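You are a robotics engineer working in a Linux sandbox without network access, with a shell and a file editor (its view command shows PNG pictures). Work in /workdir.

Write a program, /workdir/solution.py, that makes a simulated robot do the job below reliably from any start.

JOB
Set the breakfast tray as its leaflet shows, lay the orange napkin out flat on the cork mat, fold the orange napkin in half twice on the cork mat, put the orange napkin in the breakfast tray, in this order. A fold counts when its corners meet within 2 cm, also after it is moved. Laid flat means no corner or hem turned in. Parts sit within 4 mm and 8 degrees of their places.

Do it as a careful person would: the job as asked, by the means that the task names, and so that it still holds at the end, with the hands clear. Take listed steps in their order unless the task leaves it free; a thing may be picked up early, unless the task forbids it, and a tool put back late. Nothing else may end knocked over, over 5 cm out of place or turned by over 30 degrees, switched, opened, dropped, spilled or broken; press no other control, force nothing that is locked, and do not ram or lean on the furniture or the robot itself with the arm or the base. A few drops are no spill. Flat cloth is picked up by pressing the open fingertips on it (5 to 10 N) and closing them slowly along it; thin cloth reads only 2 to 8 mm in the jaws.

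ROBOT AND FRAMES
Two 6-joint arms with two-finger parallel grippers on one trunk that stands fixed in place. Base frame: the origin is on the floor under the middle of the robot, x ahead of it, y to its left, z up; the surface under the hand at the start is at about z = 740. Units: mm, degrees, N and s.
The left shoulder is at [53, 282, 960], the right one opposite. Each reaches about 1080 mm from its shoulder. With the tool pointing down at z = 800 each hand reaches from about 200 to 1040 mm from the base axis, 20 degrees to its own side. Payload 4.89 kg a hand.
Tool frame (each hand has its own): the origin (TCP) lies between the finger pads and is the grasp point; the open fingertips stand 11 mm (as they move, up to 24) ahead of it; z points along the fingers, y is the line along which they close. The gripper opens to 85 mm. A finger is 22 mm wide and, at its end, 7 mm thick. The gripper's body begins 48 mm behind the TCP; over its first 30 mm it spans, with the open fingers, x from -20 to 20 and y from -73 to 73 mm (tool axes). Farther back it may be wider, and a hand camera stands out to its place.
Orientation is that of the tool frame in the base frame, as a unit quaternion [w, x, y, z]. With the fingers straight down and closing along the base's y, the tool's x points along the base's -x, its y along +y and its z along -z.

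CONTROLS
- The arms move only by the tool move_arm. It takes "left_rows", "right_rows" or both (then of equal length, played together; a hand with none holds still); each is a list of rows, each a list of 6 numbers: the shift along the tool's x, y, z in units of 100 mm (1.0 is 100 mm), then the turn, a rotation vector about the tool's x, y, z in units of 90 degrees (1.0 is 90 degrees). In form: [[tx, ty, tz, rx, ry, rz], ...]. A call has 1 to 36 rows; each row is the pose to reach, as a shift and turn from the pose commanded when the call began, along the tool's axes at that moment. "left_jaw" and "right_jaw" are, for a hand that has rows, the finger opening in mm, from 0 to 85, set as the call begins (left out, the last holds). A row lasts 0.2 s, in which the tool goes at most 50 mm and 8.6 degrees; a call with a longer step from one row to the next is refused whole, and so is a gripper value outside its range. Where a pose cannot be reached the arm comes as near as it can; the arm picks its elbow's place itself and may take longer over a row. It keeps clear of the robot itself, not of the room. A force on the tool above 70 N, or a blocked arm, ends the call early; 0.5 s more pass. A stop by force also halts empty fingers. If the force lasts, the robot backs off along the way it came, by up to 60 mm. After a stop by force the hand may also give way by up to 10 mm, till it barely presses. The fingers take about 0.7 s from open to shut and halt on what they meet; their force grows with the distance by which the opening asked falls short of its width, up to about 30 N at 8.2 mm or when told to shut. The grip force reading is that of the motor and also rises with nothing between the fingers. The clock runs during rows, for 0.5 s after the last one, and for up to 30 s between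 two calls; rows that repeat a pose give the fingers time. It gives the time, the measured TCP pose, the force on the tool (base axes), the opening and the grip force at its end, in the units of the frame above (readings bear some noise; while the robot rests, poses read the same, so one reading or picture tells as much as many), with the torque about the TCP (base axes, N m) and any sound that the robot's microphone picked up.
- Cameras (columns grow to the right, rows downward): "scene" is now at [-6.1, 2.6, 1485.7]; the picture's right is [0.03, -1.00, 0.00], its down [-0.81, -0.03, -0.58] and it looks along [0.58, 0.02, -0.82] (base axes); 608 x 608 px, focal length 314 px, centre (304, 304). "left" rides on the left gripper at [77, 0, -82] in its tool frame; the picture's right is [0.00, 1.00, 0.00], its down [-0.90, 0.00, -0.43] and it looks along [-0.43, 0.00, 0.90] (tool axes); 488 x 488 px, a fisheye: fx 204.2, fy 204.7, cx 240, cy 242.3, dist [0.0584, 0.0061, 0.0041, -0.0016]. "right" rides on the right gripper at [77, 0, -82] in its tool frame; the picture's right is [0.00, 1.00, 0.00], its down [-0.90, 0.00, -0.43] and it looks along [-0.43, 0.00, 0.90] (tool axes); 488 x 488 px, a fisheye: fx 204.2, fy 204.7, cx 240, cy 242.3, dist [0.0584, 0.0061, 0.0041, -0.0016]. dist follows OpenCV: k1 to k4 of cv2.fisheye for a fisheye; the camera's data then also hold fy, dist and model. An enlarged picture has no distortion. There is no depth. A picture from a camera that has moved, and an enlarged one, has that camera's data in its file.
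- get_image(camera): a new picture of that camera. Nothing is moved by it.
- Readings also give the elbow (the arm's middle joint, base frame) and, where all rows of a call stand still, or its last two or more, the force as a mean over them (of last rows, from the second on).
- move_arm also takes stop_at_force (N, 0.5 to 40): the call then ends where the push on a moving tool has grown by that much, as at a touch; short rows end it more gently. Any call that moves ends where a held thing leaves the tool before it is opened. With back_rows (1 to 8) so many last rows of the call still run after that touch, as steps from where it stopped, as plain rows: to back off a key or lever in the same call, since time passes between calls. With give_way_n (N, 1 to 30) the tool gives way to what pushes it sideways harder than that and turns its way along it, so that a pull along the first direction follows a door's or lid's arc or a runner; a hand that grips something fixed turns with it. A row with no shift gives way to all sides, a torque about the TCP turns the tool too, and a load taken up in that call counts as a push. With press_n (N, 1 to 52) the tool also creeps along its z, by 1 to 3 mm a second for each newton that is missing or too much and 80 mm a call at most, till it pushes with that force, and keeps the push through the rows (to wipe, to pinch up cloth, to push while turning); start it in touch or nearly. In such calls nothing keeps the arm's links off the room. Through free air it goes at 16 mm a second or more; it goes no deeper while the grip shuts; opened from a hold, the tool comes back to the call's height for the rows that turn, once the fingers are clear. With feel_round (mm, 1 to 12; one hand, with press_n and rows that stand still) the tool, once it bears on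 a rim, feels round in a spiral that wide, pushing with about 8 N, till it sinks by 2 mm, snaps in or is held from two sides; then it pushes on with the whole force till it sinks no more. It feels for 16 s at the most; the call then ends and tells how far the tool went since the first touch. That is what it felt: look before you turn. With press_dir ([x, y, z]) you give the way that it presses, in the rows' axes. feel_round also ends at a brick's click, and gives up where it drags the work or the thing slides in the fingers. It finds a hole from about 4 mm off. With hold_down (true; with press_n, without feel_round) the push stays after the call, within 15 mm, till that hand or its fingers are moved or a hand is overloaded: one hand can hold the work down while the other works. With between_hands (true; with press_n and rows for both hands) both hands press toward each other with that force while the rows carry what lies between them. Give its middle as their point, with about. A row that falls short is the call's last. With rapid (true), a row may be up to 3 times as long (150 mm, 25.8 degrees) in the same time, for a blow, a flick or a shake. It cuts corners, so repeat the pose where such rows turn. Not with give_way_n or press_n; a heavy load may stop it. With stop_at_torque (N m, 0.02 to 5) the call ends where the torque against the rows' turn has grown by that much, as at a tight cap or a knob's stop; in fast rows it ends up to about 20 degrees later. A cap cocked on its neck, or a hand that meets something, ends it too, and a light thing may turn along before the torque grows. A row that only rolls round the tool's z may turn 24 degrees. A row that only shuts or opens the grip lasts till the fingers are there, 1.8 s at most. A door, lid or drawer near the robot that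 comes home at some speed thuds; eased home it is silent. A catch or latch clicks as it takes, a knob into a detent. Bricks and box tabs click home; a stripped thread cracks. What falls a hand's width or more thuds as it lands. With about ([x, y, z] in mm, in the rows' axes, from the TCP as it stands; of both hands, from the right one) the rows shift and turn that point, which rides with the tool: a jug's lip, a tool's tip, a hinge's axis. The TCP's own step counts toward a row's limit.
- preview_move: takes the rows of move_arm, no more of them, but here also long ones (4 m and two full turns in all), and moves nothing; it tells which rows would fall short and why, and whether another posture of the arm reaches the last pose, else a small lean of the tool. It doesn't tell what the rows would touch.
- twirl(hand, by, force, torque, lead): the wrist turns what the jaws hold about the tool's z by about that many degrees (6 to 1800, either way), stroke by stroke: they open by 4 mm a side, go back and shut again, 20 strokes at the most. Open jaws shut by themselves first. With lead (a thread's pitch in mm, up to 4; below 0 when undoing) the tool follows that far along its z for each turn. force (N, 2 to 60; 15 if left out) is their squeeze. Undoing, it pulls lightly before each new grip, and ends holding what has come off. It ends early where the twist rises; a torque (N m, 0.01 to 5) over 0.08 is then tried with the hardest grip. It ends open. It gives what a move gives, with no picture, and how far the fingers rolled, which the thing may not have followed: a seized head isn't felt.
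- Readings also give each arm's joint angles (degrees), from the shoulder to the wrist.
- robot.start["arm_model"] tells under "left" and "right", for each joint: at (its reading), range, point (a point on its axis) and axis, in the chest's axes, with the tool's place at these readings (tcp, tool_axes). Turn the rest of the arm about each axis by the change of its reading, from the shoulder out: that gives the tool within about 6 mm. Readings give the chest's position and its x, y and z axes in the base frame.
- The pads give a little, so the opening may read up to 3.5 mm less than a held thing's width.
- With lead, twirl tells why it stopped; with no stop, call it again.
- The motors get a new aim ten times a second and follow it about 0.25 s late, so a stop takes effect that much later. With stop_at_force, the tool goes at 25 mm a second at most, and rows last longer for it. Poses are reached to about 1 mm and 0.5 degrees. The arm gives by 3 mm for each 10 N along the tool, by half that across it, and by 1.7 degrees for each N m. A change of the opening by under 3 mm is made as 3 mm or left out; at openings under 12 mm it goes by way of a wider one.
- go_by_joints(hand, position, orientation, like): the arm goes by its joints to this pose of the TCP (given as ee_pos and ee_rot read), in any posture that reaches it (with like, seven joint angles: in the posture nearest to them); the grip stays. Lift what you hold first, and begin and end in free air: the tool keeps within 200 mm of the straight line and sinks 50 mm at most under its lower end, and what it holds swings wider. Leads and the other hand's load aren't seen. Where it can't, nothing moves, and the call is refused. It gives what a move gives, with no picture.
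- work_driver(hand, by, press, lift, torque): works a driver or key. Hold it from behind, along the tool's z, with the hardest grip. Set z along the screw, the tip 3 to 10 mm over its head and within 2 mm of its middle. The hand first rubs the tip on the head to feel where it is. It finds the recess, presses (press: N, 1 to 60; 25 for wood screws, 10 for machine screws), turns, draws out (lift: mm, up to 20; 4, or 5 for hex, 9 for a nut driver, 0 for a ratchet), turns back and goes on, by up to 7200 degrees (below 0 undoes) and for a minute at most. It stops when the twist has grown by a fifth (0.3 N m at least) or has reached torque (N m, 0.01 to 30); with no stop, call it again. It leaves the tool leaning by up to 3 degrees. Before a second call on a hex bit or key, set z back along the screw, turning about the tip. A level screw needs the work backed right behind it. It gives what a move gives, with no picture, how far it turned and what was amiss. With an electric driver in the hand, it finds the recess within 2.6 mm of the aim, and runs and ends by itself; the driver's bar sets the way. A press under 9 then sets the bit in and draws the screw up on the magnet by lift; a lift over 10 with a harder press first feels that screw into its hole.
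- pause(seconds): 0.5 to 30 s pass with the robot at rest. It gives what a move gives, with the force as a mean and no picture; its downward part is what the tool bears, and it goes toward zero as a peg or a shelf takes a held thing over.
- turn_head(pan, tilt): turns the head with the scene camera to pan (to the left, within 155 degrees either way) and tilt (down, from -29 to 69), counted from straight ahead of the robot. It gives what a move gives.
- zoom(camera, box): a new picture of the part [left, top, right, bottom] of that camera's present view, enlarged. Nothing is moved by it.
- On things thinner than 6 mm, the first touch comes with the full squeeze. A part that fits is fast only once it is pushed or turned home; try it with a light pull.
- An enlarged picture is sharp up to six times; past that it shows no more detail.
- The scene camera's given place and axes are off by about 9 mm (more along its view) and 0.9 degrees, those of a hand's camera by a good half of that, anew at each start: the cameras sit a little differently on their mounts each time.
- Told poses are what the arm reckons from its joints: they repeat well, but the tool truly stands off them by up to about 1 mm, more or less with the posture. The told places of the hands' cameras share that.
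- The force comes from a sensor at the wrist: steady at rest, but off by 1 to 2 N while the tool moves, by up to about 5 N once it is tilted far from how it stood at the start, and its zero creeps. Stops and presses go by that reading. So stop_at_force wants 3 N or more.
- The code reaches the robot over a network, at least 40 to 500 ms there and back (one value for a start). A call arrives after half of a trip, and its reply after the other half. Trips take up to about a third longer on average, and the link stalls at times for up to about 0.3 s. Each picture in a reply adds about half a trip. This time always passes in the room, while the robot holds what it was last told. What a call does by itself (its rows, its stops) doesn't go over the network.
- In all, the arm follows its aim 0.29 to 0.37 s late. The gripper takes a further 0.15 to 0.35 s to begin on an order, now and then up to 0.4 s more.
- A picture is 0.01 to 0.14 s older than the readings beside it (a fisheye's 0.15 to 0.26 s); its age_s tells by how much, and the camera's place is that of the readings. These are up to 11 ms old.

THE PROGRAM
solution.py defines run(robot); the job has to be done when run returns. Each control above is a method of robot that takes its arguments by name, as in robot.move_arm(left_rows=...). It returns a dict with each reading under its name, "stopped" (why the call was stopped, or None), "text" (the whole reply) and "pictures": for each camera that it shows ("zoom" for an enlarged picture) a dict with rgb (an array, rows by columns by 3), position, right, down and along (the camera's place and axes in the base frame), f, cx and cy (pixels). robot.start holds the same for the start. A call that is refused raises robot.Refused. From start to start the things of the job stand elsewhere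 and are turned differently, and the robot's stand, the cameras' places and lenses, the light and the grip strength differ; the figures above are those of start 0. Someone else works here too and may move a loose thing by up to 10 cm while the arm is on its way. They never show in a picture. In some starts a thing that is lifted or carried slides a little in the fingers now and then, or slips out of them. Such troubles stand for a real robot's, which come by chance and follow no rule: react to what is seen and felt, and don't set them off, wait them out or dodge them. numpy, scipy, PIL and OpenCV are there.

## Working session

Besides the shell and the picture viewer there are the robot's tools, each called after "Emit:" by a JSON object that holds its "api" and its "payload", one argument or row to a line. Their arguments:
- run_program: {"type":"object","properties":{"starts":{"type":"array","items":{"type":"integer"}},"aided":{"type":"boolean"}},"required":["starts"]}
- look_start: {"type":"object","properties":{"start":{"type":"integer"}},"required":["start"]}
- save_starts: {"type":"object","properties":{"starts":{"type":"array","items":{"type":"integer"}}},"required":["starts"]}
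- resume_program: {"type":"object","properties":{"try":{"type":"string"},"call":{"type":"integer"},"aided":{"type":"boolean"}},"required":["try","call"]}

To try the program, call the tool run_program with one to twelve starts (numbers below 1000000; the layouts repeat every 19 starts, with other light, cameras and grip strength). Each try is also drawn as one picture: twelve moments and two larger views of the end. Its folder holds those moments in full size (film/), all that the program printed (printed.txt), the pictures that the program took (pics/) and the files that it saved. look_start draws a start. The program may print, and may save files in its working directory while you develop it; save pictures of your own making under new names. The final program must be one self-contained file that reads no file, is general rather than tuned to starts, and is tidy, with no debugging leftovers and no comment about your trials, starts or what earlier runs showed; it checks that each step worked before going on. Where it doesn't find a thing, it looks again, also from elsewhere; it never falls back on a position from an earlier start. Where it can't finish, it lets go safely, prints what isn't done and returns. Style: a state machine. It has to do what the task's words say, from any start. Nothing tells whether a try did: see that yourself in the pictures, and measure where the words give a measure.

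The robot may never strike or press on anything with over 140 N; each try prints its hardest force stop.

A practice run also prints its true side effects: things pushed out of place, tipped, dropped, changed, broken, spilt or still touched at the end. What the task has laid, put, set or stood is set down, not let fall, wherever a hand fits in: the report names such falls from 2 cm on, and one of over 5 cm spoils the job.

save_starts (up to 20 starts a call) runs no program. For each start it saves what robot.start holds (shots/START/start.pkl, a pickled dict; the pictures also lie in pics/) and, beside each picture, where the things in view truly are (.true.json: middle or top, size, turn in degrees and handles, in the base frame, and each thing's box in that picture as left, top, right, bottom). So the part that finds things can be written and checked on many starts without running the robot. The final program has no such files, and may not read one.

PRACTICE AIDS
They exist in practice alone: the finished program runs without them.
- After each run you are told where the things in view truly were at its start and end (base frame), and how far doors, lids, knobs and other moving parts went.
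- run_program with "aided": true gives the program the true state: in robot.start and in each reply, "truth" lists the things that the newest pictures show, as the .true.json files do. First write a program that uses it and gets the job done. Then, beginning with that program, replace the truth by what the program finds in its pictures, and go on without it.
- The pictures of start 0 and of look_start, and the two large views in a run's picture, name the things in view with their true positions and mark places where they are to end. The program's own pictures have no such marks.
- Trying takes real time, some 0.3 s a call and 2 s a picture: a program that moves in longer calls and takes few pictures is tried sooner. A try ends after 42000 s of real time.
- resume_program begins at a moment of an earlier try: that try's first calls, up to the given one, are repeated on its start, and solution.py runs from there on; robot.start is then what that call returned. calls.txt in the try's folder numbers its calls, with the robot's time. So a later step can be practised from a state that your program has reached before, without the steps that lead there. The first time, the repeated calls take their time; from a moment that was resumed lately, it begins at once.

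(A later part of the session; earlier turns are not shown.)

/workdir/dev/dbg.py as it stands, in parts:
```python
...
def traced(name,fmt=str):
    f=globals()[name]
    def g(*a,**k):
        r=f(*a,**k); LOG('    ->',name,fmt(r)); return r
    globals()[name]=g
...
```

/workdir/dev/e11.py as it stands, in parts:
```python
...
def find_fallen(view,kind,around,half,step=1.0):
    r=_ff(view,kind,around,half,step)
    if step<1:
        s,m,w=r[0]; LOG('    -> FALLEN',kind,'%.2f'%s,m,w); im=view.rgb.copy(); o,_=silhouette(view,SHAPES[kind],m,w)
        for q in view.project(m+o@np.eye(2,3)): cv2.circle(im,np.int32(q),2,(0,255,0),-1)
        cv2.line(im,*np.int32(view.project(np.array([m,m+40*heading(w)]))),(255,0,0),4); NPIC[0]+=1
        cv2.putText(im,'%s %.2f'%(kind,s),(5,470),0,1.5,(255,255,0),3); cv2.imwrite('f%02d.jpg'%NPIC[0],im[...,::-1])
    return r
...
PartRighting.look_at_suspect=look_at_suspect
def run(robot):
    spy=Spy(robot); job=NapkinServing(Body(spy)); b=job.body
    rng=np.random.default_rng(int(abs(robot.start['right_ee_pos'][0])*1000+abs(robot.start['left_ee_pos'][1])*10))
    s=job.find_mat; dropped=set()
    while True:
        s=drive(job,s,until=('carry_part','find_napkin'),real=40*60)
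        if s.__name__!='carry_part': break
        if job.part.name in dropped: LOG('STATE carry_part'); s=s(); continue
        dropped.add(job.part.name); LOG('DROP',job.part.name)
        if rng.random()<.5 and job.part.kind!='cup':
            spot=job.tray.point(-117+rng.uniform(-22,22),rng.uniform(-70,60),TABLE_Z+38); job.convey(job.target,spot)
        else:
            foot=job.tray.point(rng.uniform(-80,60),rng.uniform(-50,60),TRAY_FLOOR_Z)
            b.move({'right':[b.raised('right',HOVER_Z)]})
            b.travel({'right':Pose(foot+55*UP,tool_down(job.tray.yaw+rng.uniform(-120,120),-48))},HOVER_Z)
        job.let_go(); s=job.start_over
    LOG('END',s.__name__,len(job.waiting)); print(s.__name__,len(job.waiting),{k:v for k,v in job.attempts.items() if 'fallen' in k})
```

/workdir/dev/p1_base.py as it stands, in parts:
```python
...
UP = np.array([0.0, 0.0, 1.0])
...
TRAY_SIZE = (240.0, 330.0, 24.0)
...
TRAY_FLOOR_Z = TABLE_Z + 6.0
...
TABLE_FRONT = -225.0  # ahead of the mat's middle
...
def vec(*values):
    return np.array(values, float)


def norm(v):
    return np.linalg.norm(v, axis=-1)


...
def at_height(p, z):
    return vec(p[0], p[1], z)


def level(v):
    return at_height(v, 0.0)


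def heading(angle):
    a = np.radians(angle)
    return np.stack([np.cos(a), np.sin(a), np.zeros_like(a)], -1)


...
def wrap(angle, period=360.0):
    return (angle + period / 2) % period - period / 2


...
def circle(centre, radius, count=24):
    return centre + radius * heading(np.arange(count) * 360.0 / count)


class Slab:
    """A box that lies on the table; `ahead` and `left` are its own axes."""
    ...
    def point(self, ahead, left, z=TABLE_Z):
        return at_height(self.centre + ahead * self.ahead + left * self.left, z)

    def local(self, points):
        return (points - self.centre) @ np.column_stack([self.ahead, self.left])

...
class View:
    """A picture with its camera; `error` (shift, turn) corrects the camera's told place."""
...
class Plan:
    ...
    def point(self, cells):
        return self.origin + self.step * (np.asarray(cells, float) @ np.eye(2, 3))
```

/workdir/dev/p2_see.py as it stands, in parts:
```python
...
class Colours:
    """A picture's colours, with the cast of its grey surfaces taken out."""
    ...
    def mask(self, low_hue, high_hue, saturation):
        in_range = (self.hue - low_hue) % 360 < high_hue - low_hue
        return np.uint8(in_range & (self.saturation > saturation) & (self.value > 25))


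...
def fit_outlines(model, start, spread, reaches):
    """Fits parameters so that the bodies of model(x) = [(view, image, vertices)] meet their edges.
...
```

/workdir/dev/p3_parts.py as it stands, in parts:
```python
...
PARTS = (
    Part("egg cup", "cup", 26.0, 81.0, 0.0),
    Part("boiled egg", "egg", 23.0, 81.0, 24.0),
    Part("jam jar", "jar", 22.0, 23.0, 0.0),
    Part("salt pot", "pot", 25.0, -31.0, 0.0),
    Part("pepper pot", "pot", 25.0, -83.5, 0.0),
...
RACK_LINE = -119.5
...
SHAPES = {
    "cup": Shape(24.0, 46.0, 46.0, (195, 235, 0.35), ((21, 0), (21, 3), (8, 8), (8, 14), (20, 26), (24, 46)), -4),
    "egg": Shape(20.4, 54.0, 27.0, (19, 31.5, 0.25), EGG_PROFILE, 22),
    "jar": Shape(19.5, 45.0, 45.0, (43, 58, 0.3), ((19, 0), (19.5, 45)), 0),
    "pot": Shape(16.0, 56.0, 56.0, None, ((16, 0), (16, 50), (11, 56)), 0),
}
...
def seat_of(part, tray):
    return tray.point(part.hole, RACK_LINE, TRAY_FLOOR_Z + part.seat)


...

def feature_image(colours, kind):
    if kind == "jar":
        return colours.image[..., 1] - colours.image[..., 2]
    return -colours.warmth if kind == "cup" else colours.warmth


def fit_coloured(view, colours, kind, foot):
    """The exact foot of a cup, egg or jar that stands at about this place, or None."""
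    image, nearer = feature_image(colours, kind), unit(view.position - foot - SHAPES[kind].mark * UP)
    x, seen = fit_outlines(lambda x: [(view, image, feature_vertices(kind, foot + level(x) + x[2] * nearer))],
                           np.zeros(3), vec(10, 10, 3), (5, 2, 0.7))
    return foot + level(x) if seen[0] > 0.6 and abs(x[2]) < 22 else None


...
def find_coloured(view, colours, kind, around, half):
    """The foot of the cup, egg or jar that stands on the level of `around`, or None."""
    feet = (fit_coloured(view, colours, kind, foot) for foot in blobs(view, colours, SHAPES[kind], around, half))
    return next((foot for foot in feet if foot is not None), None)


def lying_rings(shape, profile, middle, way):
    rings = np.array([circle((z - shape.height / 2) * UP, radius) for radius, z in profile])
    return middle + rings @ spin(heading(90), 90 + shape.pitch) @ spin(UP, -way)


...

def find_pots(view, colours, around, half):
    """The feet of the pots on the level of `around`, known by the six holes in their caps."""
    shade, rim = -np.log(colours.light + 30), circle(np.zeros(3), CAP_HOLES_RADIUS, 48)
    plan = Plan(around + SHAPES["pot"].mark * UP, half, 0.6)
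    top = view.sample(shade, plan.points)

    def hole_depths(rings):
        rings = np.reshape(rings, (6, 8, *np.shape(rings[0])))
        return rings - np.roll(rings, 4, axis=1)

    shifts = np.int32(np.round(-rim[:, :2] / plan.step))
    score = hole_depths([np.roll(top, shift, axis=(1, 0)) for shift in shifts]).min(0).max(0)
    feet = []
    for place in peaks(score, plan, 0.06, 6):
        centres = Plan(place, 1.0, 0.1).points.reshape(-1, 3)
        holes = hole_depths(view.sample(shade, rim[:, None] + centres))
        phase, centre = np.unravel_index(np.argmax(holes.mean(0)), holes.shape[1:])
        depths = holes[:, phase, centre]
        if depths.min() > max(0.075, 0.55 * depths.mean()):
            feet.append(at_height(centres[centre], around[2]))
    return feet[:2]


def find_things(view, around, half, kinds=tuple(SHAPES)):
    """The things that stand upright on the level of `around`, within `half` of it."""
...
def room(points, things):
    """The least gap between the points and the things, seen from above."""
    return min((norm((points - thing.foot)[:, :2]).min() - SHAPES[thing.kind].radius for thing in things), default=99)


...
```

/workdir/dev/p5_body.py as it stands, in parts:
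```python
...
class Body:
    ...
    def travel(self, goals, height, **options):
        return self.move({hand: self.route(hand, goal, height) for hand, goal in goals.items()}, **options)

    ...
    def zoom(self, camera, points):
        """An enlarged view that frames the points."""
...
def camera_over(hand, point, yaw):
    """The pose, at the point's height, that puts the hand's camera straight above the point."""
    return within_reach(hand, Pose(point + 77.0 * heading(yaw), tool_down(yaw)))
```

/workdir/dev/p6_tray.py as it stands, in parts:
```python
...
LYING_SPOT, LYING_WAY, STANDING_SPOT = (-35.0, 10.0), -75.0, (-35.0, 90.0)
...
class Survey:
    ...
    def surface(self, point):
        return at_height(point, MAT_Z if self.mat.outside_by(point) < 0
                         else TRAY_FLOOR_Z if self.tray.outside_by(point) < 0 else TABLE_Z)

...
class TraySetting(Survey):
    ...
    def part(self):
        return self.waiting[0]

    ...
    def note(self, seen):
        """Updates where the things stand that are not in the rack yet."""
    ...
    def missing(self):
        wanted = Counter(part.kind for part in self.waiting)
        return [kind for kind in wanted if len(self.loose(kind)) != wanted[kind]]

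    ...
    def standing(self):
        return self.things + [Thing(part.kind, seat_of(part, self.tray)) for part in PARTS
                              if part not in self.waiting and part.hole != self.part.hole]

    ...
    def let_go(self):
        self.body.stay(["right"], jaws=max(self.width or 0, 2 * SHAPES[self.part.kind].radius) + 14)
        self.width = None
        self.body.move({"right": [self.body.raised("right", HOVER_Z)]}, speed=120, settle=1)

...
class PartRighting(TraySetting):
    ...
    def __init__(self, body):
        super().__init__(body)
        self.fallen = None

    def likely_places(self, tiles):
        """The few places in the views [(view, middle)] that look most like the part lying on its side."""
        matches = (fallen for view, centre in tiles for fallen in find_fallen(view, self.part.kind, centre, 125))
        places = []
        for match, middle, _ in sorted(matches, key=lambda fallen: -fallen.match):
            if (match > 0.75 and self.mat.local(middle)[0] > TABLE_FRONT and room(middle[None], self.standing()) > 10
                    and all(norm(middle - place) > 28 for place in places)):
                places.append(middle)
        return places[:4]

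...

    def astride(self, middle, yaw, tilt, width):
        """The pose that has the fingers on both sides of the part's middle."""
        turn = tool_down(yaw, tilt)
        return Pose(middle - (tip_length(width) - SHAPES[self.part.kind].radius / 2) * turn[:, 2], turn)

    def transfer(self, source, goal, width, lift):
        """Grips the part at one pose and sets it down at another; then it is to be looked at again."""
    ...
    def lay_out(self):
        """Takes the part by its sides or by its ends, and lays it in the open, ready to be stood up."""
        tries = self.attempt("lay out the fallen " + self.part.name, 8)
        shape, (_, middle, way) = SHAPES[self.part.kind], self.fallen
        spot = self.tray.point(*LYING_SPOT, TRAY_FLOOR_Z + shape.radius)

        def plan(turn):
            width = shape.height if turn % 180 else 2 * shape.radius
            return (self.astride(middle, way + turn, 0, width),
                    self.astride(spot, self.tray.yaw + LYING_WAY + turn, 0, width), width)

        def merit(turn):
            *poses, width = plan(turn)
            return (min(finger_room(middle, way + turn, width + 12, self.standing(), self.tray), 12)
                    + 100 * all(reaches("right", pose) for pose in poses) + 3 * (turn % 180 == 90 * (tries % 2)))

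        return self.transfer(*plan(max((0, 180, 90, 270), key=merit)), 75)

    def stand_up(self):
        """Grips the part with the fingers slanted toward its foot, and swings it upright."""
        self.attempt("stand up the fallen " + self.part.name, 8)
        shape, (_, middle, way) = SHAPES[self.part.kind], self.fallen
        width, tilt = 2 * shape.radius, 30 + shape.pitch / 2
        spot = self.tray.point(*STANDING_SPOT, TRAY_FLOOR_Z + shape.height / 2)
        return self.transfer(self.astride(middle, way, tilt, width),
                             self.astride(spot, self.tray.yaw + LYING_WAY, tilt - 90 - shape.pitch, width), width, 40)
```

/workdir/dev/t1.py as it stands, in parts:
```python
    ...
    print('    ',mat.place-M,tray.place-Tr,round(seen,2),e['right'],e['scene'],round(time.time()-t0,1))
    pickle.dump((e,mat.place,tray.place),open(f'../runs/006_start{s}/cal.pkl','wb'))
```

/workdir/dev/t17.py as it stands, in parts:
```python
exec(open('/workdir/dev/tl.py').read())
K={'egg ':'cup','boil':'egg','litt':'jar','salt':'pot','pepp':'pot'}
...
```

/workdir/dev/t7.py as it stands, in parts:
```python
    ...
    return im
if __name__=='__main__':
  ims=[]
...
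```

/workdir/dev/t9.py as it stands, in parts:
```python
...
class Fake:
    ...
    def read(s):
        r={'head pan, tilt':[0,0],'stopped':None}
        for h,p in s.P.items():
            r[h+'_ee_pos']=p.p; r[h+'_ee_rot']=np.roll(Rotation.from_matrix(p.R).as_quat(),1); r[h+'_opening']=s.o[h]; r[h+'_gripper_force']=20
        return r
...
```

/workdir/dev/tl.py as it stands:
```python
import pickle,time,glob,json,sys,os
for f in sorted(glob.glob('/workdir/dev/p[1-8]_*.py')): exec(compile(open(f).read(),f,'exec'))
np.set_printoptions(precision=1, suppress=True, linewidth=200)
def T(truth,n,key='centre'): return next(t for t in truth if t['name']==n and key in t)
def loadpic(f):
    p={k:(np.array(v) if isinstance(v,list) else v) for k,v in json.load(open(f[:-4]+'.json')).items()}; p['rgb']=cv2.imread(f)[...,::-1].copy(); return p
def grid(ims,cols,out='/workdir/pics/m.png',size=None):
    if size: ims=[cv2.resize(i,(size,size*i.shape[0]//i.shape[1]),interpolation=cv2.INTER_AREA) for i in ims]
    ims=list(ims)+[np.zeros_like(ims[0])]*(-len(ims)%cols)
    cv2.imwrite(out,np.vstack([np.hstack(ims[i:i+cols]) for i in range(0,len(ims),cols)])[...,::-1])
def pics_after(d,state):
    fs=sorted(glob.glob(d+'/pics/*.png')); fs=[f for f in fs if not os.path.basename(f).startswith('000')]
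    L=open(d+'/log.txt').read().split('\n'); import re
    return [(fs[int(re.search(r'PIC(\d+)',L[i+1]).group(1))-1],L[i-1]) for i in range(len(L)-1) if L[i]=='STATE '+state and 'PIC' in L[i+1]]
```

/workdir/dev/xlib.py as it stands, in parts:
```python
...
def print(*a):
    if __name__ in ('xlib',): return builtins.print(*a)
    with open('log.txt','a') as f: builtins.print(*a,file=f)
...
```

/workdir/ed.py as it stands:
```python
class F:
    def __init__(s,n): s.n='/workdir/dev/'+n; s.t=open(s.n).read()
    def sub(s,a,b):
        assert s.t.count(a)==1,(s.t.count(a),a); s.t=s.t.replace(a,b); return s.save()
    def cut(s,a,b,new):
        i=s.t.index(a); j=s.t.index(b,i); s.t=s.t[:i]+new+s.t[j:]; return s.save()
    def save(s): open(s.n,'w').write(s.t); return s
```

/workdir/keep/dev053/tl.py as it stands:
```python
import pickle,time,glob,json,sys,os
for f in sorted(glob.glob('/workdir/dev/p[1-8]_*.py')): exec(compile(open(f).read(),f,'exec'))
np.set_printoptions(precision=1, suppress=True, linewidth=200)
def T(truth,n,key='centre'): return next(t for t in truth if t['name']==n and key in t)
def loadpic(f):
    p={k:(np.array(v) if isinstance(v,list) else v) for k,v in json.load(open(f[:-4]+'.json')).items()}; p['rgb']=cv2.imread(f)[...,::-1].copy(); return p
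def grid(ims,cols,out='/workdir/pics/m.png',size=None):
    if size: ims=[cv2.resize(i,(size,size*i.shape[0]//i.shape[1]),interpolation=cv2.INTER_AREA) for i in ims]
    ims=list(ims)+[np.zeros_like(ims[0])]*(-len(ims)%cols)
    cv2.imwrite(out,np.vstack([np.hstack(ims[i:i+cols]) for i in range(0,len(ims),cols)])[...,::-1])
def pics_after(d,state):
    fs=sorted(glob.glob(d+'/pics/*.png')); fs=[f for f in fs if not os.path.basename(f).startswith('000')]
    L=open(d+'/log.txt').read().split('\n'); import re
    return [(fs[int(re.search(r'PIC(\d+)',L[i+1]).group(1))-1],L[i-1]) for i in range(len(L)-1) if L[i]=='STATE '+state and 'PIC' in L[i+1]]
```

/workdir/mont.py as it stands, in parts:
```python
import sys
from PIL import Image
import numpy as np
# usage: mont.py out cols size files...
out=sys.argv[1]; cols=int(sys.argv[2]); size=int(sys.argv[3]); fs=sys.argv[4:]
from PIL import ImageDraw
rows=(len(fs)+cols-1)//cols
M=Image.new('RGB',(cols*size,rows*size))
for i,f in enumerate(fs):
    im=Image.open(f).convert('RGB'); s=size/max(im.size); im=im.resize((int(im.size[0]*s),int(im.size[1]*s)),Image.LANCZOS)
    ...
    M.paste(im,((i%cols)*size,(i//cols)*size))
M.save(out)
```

```bash
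cd /workdir; for s in 105 106 107 112; do echo "== $s"; grep -E "^STATE (lay_out|stand_up|search)|DROP|FALLEN|TRUE|SUSP" runs/055_start$s/log.txt | sed -n '1,32p' | cut -c1-110; done; python3 mont.py pics/m.png 8 180 $(for s in 105 106 107 112; do ls runs/055_start$s/f[0-9]*.jpg | head -8; done)
```

```text
== 105
STATE search_parts
DROP egg cup
STATE search_parts
DROP boiled egg
STATE search_parts
    -> SUSPECTS [[53, -12], [-89, -126], [34, -130], [-78, -95]] 12s
    -> FALLEN egg 0.90 [ 538.6 -274.5  766.4] 80
    -> TRUE boiled egg [538.0, -275.0, 766.0] [ 49.2 -15.4] 100
STATE lay_out
    -> FALLEN egg 0.95 [ 453.4 -249.2  766.4] 285
    -> TRUE boiled egg [452.0, -250.0, 766.0] [-36.7  10. ] 101
STATE stand_up
    -> FALLEN egg 0.38 [ 470.9 -186.2  766.4] 240
    -> TRUE boiled egg [469.0, -204.0, 766.0] [-19.5  55.9] 98
STATE search_parts
    -> SUSPECTS [[-15, 59], [-92, -102], [-93, -130], [52, -138]] 15s
    -> FALLEN egg 0.93 [ 469.8 -203.5  766.4] 110
    -> TRUE boiled egg [469.0, -204.0, 766.0] [-19.5  55.9] 98
STATE lay_out
    -> FALLEN egg 0.97 [ 454.8 -248.   766.4] 290
    -> TRUE boiled egg [454.0, -249.0, 765.0] [-34.7  11. ] 101
STATE stand_up
    -> FALLEN egg 0.54 [ 474.3 -180.3  766.4] 45
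    -> TRUE boiled egg [462.0, -204.0, 766.0] [-26.5  56. ] 98
STATE search_parts
    -> SUSPECTS [[-24, 51], [37, -125], [-93, -123], [-93, -91]] 14s
    -> FALLEN egg 0.93 [ 462.8 -202.5  766.4] 100
    -> TRUE boiled egg [462.0, -204.0, 766.0] [-26.5  56. ] 98
STATE lay_out
    -> FALLEN egg 0.98 [ 453.8 -246.9  766.4] 290
    -> TRUE boiled egg [453.0, -248.0, 766.0] [-35.7  12. ] 101
STATE stand_up
== 106
STATE search_parts
DROP egg cup
STATE search_parts
DROP boiled egg
STATE search_parts
    -> SUSPECTS [[-88, 35], [-85, -100], [-88, -128], [36, -128]] 18s
    -> FALLEN egg 0.96 [ 748.6 -174.5  766.4] 130
    -> TRUE boiled egg [748.0, -175.0, 766.0] [-89.4  34.9] 96
STATE lay_out
    -> FALLEN egg 0.91 [ 799.6 -199.2  766.4] 290
    -> TRUE boiled egg [799.0, -200.0, 766.0] [-38.5   9.8] 100
STATE stand_up
    -> FALLEN egg 0.52 [ 823.9 -130.8  766.4] 45
    -> TRUE boiled egg [813.0, -154.0, 766.0] [-24.4  55.7] 98
STATE search_parts
    -> SUSPECTS [[-22, 57], [-90, -100], [-92, -129], [54, -136]] 23s
    -> FALLEN egg 0.92 [ 813.3 -153.8  766.4] 110
    -> TRUE boiled egg [813.0, -154.0, 766.0] [-24.4  55.7] 98
STATE lay_out
    -> FALLEN egg 0.93 [ 803.6 -198.4  766.4] 280
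    -> TRUE boiled egg [803.0, -199.0, 766.0] [-34.5  10.8] 100
STATE stand_up
    -> FALLEN egg 0.42 [ 823.4 -133.1  766.4] 20
    -> TRUE boiled egg [810.0, -161.0, 767.0] [-27.4  48.8] 115
STATE search_parts
    -> SUSPECTS [[-24, 44], [-85, -125], [44, -122], [-86, -97]] 20s
    -> FALLEN egg 0.88 [ 810.8 -160.3  766.4] 80
    -> TRUE boiled egg [810.0, -161.0, 767.0] [-27.4  48.8] 115
STATE lay_out
    -> FALLEN egg 0.83 [ 803.1 -207.9  766.4] 290
    -> TRUE boiled egg [803.0, -207.0, 766.0] [-34.5   2.8] 94
STATE stand_up
== 107
STATE search_parts
DROP egg cup
STATE search_parts
DROP boiled egg
STATE search_parts
    -> SUSPECTS [[-134, -8], [-89, -126], [34, -126], [-88, -98]] 13s
    -> FALLEN egg 0.81 [ 702.1 -275.2  760.4] 320
    -> TRUE boiled egg [696.0, -271.0, 737.0] [-142.   -10.9] 0
STATE lay_out
    -> FALLEN egg 0.79 [ 702.1 -275.4  760.4] 325
    -> TRUE boiled egg [696.0, -272.0, 737.0] [-142.   -11.9] 0
STATE search_parts
    -> SUSPECTS [[-136, -20], [-93, -129], [5, -133], [31, -126]] 14s
    -> FALLEN egg 0.77 [ 702.6 -276.   760.4] 310
    -> TRUE boiled egg [697.0, -272.0, 737.0] [-141.   -11.9] 0
    -> FALLEN egg 0.80 [ 749.7 -391.7  766.4] 65
    -> TRUE boiled egg [697.0, -272.0, 737.0] [-141.   -11.9] 0
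STATE lay_out
    -> FALLEN egg 0.80 [ 750.  -387.2  766.4] 65
    -> TRUE boiled egg [697.0, -273.0, 737.0] [-141.   -12.9] 0
STATE lay_out
    -> FALLEN egg 0.78 [ 748.4 -387.6  766.4] 65
    -> TRUE boiled egg [697.0, -273.0, 737.0] [-141.   -12.9] 0
STATE search_parts
    -> SUSPECTS [[-135, -2], [-83, -124], [37, -121], [-90, -93]] 14s
    -> FALLEN egg 0.80 [ 704.1 -277.7  760.4] 320
    -> TRUE boiled egg [697.0, -274.0, 737.0] [-141.   -13.9] 0
    -> FALLEN egg 0.78 [ 751.1 -387.7  766.4] 65
    -> TRUE boiled egg [697.0, -274.0, 737.0] [-141.   -13.9] 0
    -> FALLEN egg 0.75 [ 879.2 -389.4  766.4] 150
    -> TRUE boiled egg [697.0, -274.0, 737.0] [-141.   -13.9] 0
    -> FALLEN egg 0.76 [ 750.6 -360.   766.4] 295
== 112
STATE search_parts
DROP egg cup
STATE search_parts
    -> SUSPECTS [[-31, -41], [-56, -70]] 8s
    -> FALLEN cup 0.62 [ 684.8 -373.1  770. ] 205
    -> TRUE egg cup [686.0, -374.0, 775.0] [-50.8 -63.9] 22
    -> FALLEN cup 0.66 [ 675.2 -376.8  770. ] 230
    -> TRUE egg cup [686.0, -374.0, 775.0] [-50.8 -63.9] 22
    -> FALLEN cup 0.67 [ 673.7 -374.8  770. ] 225
    -> TRUE egg cup [686.0, -374.0, 775.0] [-50.8 -63.9] 22
STATE search_parts
    -> SUSPECTS [[-47, -73], [-44, -102]] 9s
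    -> FALLEN cup 0.67 [ 676.3 -378.6  770. ] 230
    -> TRUE egg cup [686.0, -374.0, 775.0] [-50.8 -63.9] 22
    -> FALLEN cup 0.58 [ 693.8 -388.1  770. ] 310
    -> TRUE egg cup [686.0, -374.0, 775.0] [-50.8 -63.9] 22
STATE search_parts
    -> SUSPECTS [[-47, -70]] 14s
    -> FALLEN cup 0.68 [ 673.8 -378.6  770. ] 240
    -> TRUE egg cup [686.0, -374.0, 775.0] [-50.8 -63.9] 22
STATE search_parts
    -> SUSPECTS [[-31, -40], [-55, -70]] 8s
    -> FALLEN cup 0.64 [ 684.3 -374.1  770. ] 210
    -> TRUE egg cup [686.0, -374.0, 775.0] [-50.8 -63.9] 22
    -> FALLEN cup 0.66 [ 678.1 -378.3  770. ] 245
    -> TRUE egg cup [686.0, -374.0, 775.0] [-50.8 -63.9] 22
    -> FALLEN cup 0.68 [ 674.3 -376.9  770. ] 230
    -> TRUE egg cup [686.0, -374.0, 775.0] [-50.8 -63.9] 22
STATE search_parts
    -> SUSPECTS [[-43, -74], [-47, -103]] 9s
    -> FALLEN cup 0.67 [ 687.3 -368.6  770. ] 20
    -> TRUE egg cup [686.0, -374.0, 775.0] [-50.8 -63.9] 22
```

View /workdir/pics/m.png

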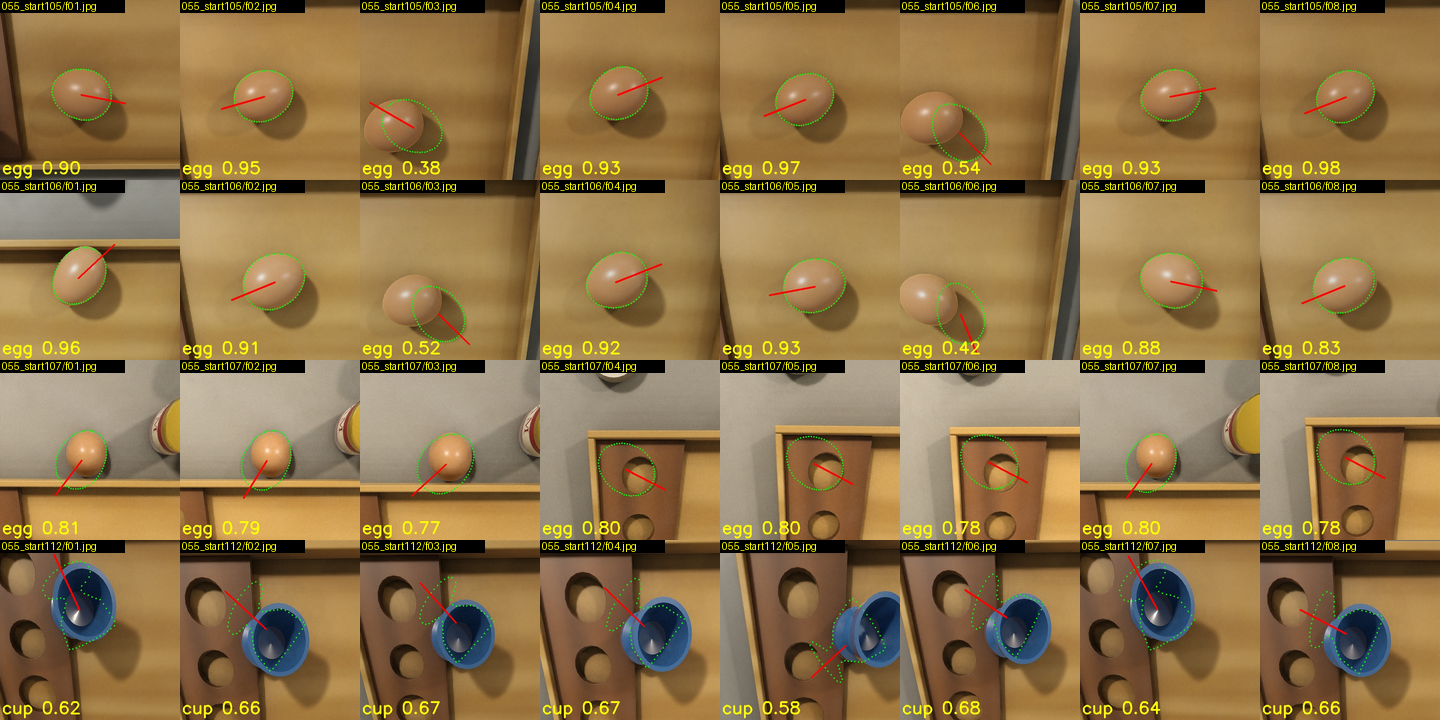

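```bash
cd /workdir && ./st 055_start105 stand_up 1 | cut -c1-190 | head -30
```

```text
STATE stand_up
 [102 164.6s] r=16 r_jaw=52.8 | r [451,-241,825] o53.2 g0.1 
 [103 167.9s] stop_at_force=5 r=13 | r [451,-241,774] o53.2 g0.1 
 [104 169.3s] r=1 r_jaw=35.8 | r [451,-241,774] o40.4 g15.1 
 [105 173.6s] r=18 | r [457,-181,797] o40.4 g15.4 
 [106 176.7s] stop_at_force=5 r=13 | r [457,-181,778] o40.4 g15.2 
 TEXT stopped in row 12 (right hand): the force on the tool changed by as much as was asked; the commanded pose now lies on the row's line,as far along as the tool got
 [107 177.7s] stop_at_force=5 r=3 | r [457,-181,778] o40.4 g15.6 
 TEXT stopped in row 3 (right hand): the force on the tool changed by as much as was asked; the commanded pose now lies on the row's line,as far along as the tool got
 [108 179.0s] r=1 r_jaw=54.8 | r [457,-181,778] o55.2 g0.2 
 [109 180.9s] r=6 | r [456,-181,880] o55.2 g0.2 
```

```bash
cd /workdir; grep -E "^STATE (lay_out|stand_up)|TRUE" runs/055_start106/log.txt | uniq | tail -4; grep -A12 "DROP boiled" runs/055_start107/log.txt | cut -c1-170; python3 - <<'E'
exec(open('/workdir/dev/tl.py').read())
import re
def pic(d,n):
    fs=[f for f in sorted(glob.glob(d+'/pics/*.png')) if not os.path.basename(f).startswith('000')]; return fs[n-1]
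ims=[]
for s in (106,105,108,111):
    d='runs/055_start%d'%s; L=open(d+'/log.txt').read().split('\n')
    idx=[i for i,l in enumerate(L) if 'TRUE' in l and (l.endswith(' 0') if s==106 else True)]
    i=idx[0]
    while 'PIC' not in L[i]: i-=1
    p=loadpic(pic(d,int(re.search(r'PIC(\d+)',L[i]).group(1)))); c=Colours(p['rgb']); R,G,B=c.image.transpose(2,0,1)
    g=lambda a:np.uint8(np.clip(a,0,255))[...,None].repeat(3,-1)
    ims+=[p['rgb'],g(c.warmth*1.5),g(60+4*(R-1.5*G+.5*B)),g(255.*c.mask(19,31.5,.25)),g(60+700*(R-1.5*G+.5*B)/(c.light+20))]
grid(ims,5,size=250)
E
```

```text
STATE lay_out
    -> TRUE boiled egg [803.0, -207.0, 766.0] [-34.5   2.8] 94
STATE stand_up
    -> TRUE boiled egg [801.0, -120.0, 772.0] [-36.3  89.8] 17
DROP boiled egg
  [73 141.9s r128] move_arm r_rows=4 | r [650.1, -491.0, 823.1] o40.1 g10.7 F[0.6, 0.1, -0.6]
  [74 146.3s r133] move_arm r_rows=16 | r [706.2, -278.0, 822.3] o40.1 g10.5 F[0.2, -0.3, -0.3]
  [75 148.0s r135] move_arm r_rows=1 r_jaw=54.8 | r [706.2, -278.0, 822.3] o55.8 g0.0 F[0.2, 0.1, 0.7]
  [76 150.1s r137] move_arm r_rows=4 | r [706.8, -277.3, 880.2] o55.8 g0.1 F[0.1, 0.9, -0.2]
STATE start_over
  [77 151.4s r138] move_arm r_rows=1 r_jaw=54.8 | r [706.8, -277.3, 880.1] o55.8 g0.0 F[0.1, 0.4, 0.3]
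  [78 153.0s r140] move_arm r_rows=2 | r [706.8, -277.3, 880.1] o55.8 g0.1 F[0.1, 0.6, 0.1]
STATE search_parts
  [79 156.8s r144] move_arm r_rows=10 r_jaw=85.0 | r [844.6, -260.6, 1019.9] o85.3 g0.1 F[-0.1, 0.1, 0.4]
  [80 156.8s r145] zoom camera=right PIC30
    -> find_things [('jar', [677.3, -193.3, 740.0]), ('pot', [612.0, -146.6, 740.0]), ('pot', [673.4, -116.9, 740.0])]
  [81 156.8s r148] zoom camera=right PIC31Traceback (most recent call last):
  File "<stdin>", line 9, in <module>
IndexError: list index out of range
```

View /workdir/pics/m.png

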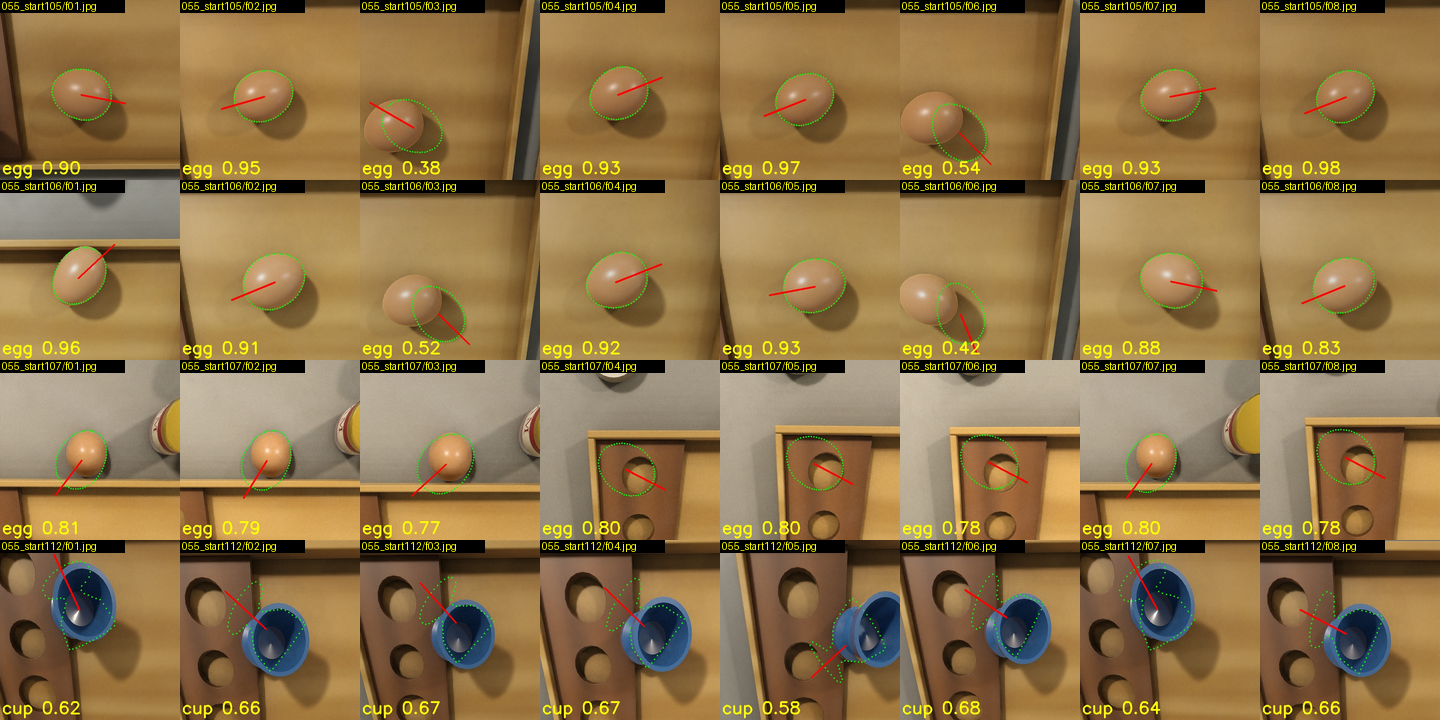

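```bash
cd /workdir && cat > dev/t20.py <<'E'
exec(open('/workdir/dev/tl.py').read())
import re
def pic(d,n):
    fs=[f for f in sorted(glob.glob(d+'/pics/*.png')) if not os.path.basename(f).startswith('000')]; return fs[n-1]
def closes(d):
    L=open(d+'/log.txt').read().split('\n'); err=pickle.load(open(d+'/cal.pkl','rb'))[0]['right']
    for k,l in enumerate(L):
        if 'TRUE' in l:
            i=k
            while 'PIC' not in L[i]: i-=1
            yield View(loadpic(pic(d,int(re.search(r'PIC(\d+)',L[i]).group(1)))),err),vec(*eval(re.search(r'\[.*?\]',l).group(0))),int(l.split()[-1])
if __name__=='__main__' and len(sys.argv)==1:
    ims=[]
    for s in (106,105,108,111):
        v,c,t=next(x for x in closes('runs/055_start%d'%s) if s!=106 or x[2]<30)
        c=Colours(v.rgb); R,G,B=c.image.transpose(2,0,1)
        g=lambda a:np.uint8(np.clip(a,0,255))[...,None].repeat(3,-1)
        ims+=[v.rgb,g(c.warmth*1.5),g(60+4*(R-1.5*G+.5*B)),g(255.*c.mask(19,31.5,.25)),g(60+700*(R-1.5*G+.5*B)/(c.light+20))]
    grid(ims,5,size=250)
E
python3 dev/t20.py
```

```text
(no output)
```

View /workdir/pics/m.png

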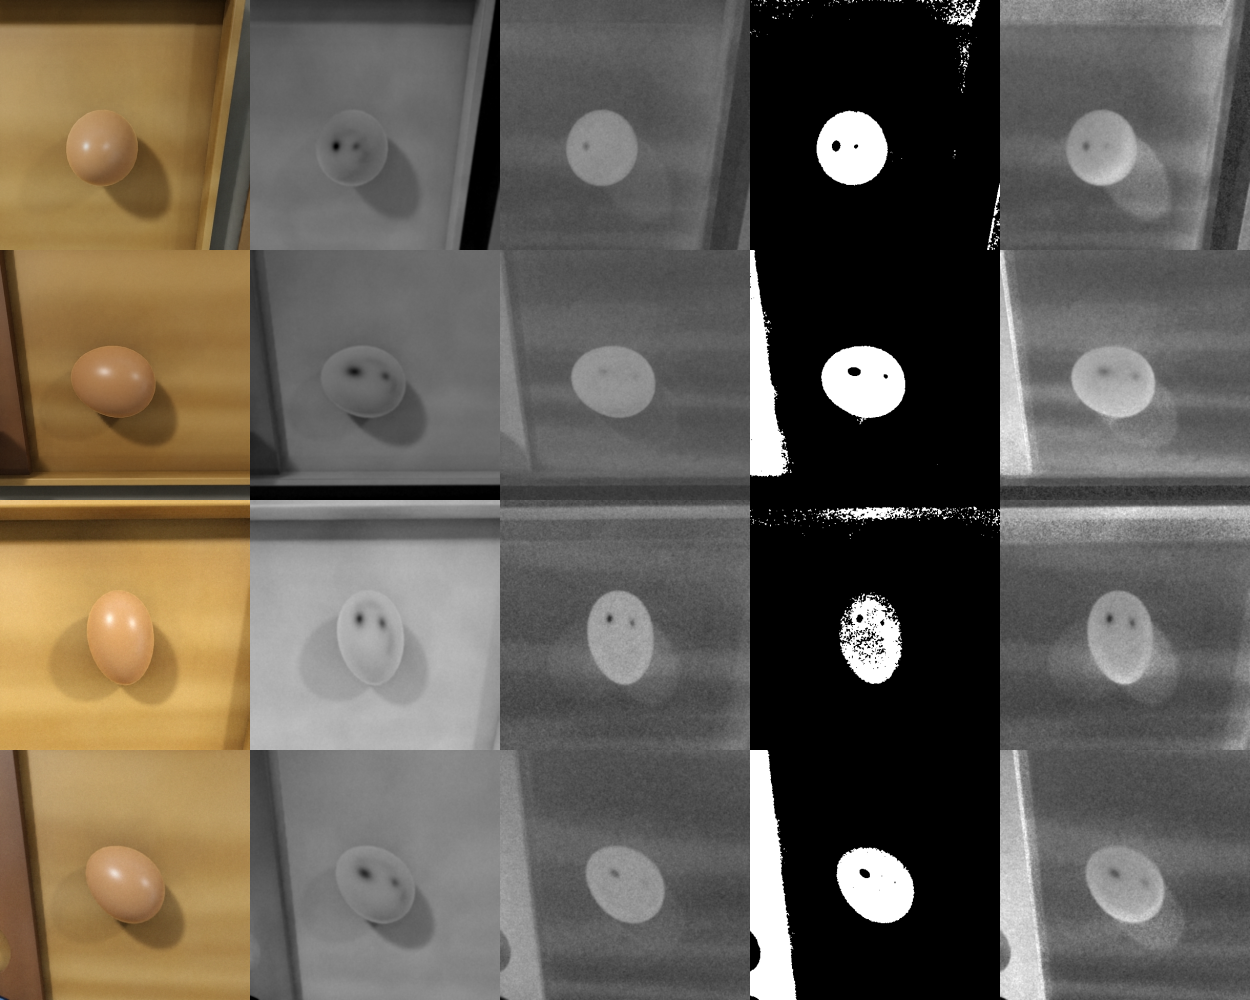

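```bash
cd /workdir && python3 - <<'E'
from ed import F
F('p3_parts.py').cut('def feature_image(','def fit_coloured(','''def feature_image(colours, kind):
    """A picture in which this kind of thing is lighter than the table and the tray."""
    red, green, blue = cv2.split(colours.image)
    if kind == "egg":
        return cv2.GaussianBlur(3 * red - 4.5 * green + 1.5 * blue, (0, 0), 1.0)
    return green - blue if kind == "jar" else blue - red


''').sub('''def find_pots(''','''def fit_lying_egg(views, fallen):
    """The egg's middle, the bearing toward its foot, and its pitch, from its outlines in views from two sides."""
    images, egg = [feature_image(Colours(view.rgb), "egg") for view in views], SHAPES["egg"]

    def model(x):
        shell = lying_rings(egg._replace(pitch=x[4]), egg.profile, x[:3], x[3]).reshape(-1, 3)
        return [(view, image, shell) for view, image in zip(views, images)]

    x, _ = fit_outlines(model, np.r_[fallen.middle, fallen.way, egg.pitch], vec(3, 3, 3, 10, 15), (4, 2, 1, 0.7))
    return x[:3], x[3], x[4]


def find_pots(''').sub('EGG_PROFILE, 22)','EGG_PROFILE, 14)')
E
cat > dev/t21.py <<'E'
exec(open('/workdir/dev/t20.py').read().split("if __name__")[0])
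new=feature_image
def old(c,k): return c.warmth
n=bad=0; D=[]
for d in sorted(glob.glob('runs/053_*')):
    L=open(d+'/log.txt').read().split('\n'); err=pickle.load(open(d+'/cal.pkl','rb'))[0]['right']; o=[]
    for i,l in enumerate(L):
        if 'find_things' in l and "'egg'" in l and 'PIC' in L[i-1]:
            foot=vec(*dict(eval(l.split('find_things')[1]))['egg']); v=View(loadpic(pic(d,int(re.search(r'PIC(\d+)',L[i-1]).group(1)))),err); c=Colours(v.rgb)
            f=find_coloured(v,c,'egg',foot,100); o.append('X' if f is None else '%.1f'%norm(f-foot))
    i=[i for i,l in enumerate(L) if l=='STATE check_part'][1]; v=View(loadpic(pic(d,int(re.search(r'PIC(\d+)',L[i+1]).group(1)))),err)
    tr=[l for l in L[:i] if 'refine_slab' in l][-1]; tray=Slab(TRAY_SIZE,*eval(tr.split('refine_slab')[1])[0]); seat=seat_of(PARTS[1],tray)
    f=fit_coloured(v,Colours(v.rgb),'egg',seat)
    print(d[-2:],*o,'| seat',None if f is None else f-seat)
for s in (105,106,108,109,110,111):
    print(s,*['%d:%s'%(t,'-' if (f:=find_coloured(v,Colours(v.rgb),'egg',at_height(c,746),60)) is None else '%.1f'%norm(level(f-c))) for v,c,t in list(closes('runs/055_start%d'%s))[:14]])
E
python3 dev/t21.py
```

```text
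76 0.4 0.0 0.0 | seat [0.8 0.6 0. ]
77 0.5 0.5 0.0 0.2 | seat [1.5 1.3 0. ]
78 0.4 0.1 0.1 | seat [ 1.5 -0.2  0. ]
79 0.6 0.0 0.2 | seat [0.9 0.2 0. ]
80 0.4 0.5 0.2 0.1 0.1 | seat [0.2 0.6 0. ]
81 0.5 0.5 0.0 0.2 0.6 | seat [1.7 0.2 0. ]
85 0.5 0.1 0.1 | seat [ 0.1 -0.5  0. ]
86 0.7 0.1 0.1 | seat [1.5 2.  0. ]
87 0.3 0.1 0.1 | seat [2.1 0.9 0. ]
90 0.3 0.3 0.3 0.2 0.3 0.5 0.1 0.1 | seat [0.7 0.4 0. ]
91 0.4 0.5 0.1 0.2 | seat [1.9 1.  0. ]
93 0.7 0.1 0.1 | seat [ 0.5 -1.   0. ]
105 100:- 101:- 98:- 98:- 101:- 98:- 98:- 101:- 98:- 98:- 101:- 98:- 98:- 101:-
106 96:- 100:- 98:- 98:- 100:- 115:- 115:- 94:- 17:0.5 17:0.3 17:- 17:- 17:- 17:0.4
108 101:- 101:- 98:- 98:- 101:- 98:- 98:- 100:- 101:- 101:- 97:- 97:- 101:- 95:-
109 90:- 85:- 99:- 99:- 101:- 91:- 91:- 85:- 98:- 98:- 101:- 98:- 98:- 101:-
110 100:- 101:- 98:- 98:- 101:- 98:- 98:- 101:- 98:- 98:- 101:- 99:- 99:- 101:-
111 99:- 101:- 101:- 101:- 96:- 96:- 101:- 98:- 98:- 93:- 85:- 98:- 98:- 101:-
```

```bash
cd /workdir && python3 - <<'E'
from ed import F
F('p6_tray.py').sub('''        self.fallen = None
''','''        self.fallen = self.top_view = None
''').cut('''    def likely_places(''','''    def astride(''','''    def plausible(self, fallen):
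        """Whether a match may be the part; the longer the search, the less it need look like it."""
        match, middle, _ = fallen
        on_rack = np.all(np.abs(self.tray.local(middle) - (0, RACK_LINE)) < (115, 32))
        least = 0.87 if on_rack else np.interp(self.attempts["find the " + self.part.name], (2, 6), (0.8, 0.6))
        return match > least and self.mat.local(middle)[0] > TABLE_FRONT and room(middle[None], self.standing()) > 10

    def likely_places(self, tiles):
        """The few places in the views [(view, middle)] that look most like the part lying on its side."""
        matches = (fallen for view, centre in tiles for fallen in find_fallen(view, self.part.kind, centre, 125))
        places = []
        for fallen in sorted(filter(self.plausible, matches), key=lambda fallen: -fallen.match):
            if all(norm(fallen.middle - place) > 28 for place in places):
                places.append(fallen.middle)
        return places[:4]

    def look_at_suspect(self):
        body, place = self.body, self.surface(self.suspects.pop(0))
        body.travel({"right": camera_over("right", at_height(place, HOVER_Z), self.tray.yaw)},
                    HOVER_Z, jaws=85, settle=2)
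        self.top_view = body.zoom("right", circle(place + 25 * UP, 65))
        self.note(find_things(self.top_view, place, 70))
        self.fallen = _, middle, way = find_fallen(self.top_view, self.part.kind, place, 25, 0.5)[0]
        if self.part.kind not in self.missing() or not self.plausible(self.fallen):
            return self.choose_part
        in_place = norm(self.tray.local(middle) - LYING_SPOT) < 35
        return self.stand_up if in_place and abs(wrap(way - self.tray.yaw - LYING_WAY)) < 25 else self.lay_out

''').cut('''        shape, (_, middle, way) = SHAPES[self.part.kind], self.fallen
        width, tilt''','''        return self.transfer(self.astride(middle, way, tilt''','''        body, shape, (_, middle, way) = self.body, SHAPES[self.part.kind], self.fallen
        width, pitch = 2 * shape.radius, shape.pitch
        if self.part.kind == "egg":
            eye = at_height(middle - 190 * heading(way + 90), HOVER_Z - 20)
            body.travel({"right": camera_over("right", eye, way + 90)}, HOVER_Z - 20, settle=2)
            middle, way, pitch = fit_lying_egg([self.top_view, body.zoom("right", circle(middle, 45))], self.fallen)
        spot, tilt = self.tray.point(*STANDING_SPOT, TRAY_FLOOR_Z + shape.height / 2), 30 + pitch / 2
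''').sub('tilt - 90 - shape.pitch','tilt - 90 - pitch')
F('e11.py').sub("def run(robot):","traced('fit_lying_egg')\ndef run(robot):").sub("if job.part.name in dropped:","if job.part.name in dropped or job.part.kind=='cup':").sub("job.let_go(); s=job.start_over","job.let_go(); s=job.search_parts").sub("real=40*60","real=30*60")
E
./mx e11.py
```

```text
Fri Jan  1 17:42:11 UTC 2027
```

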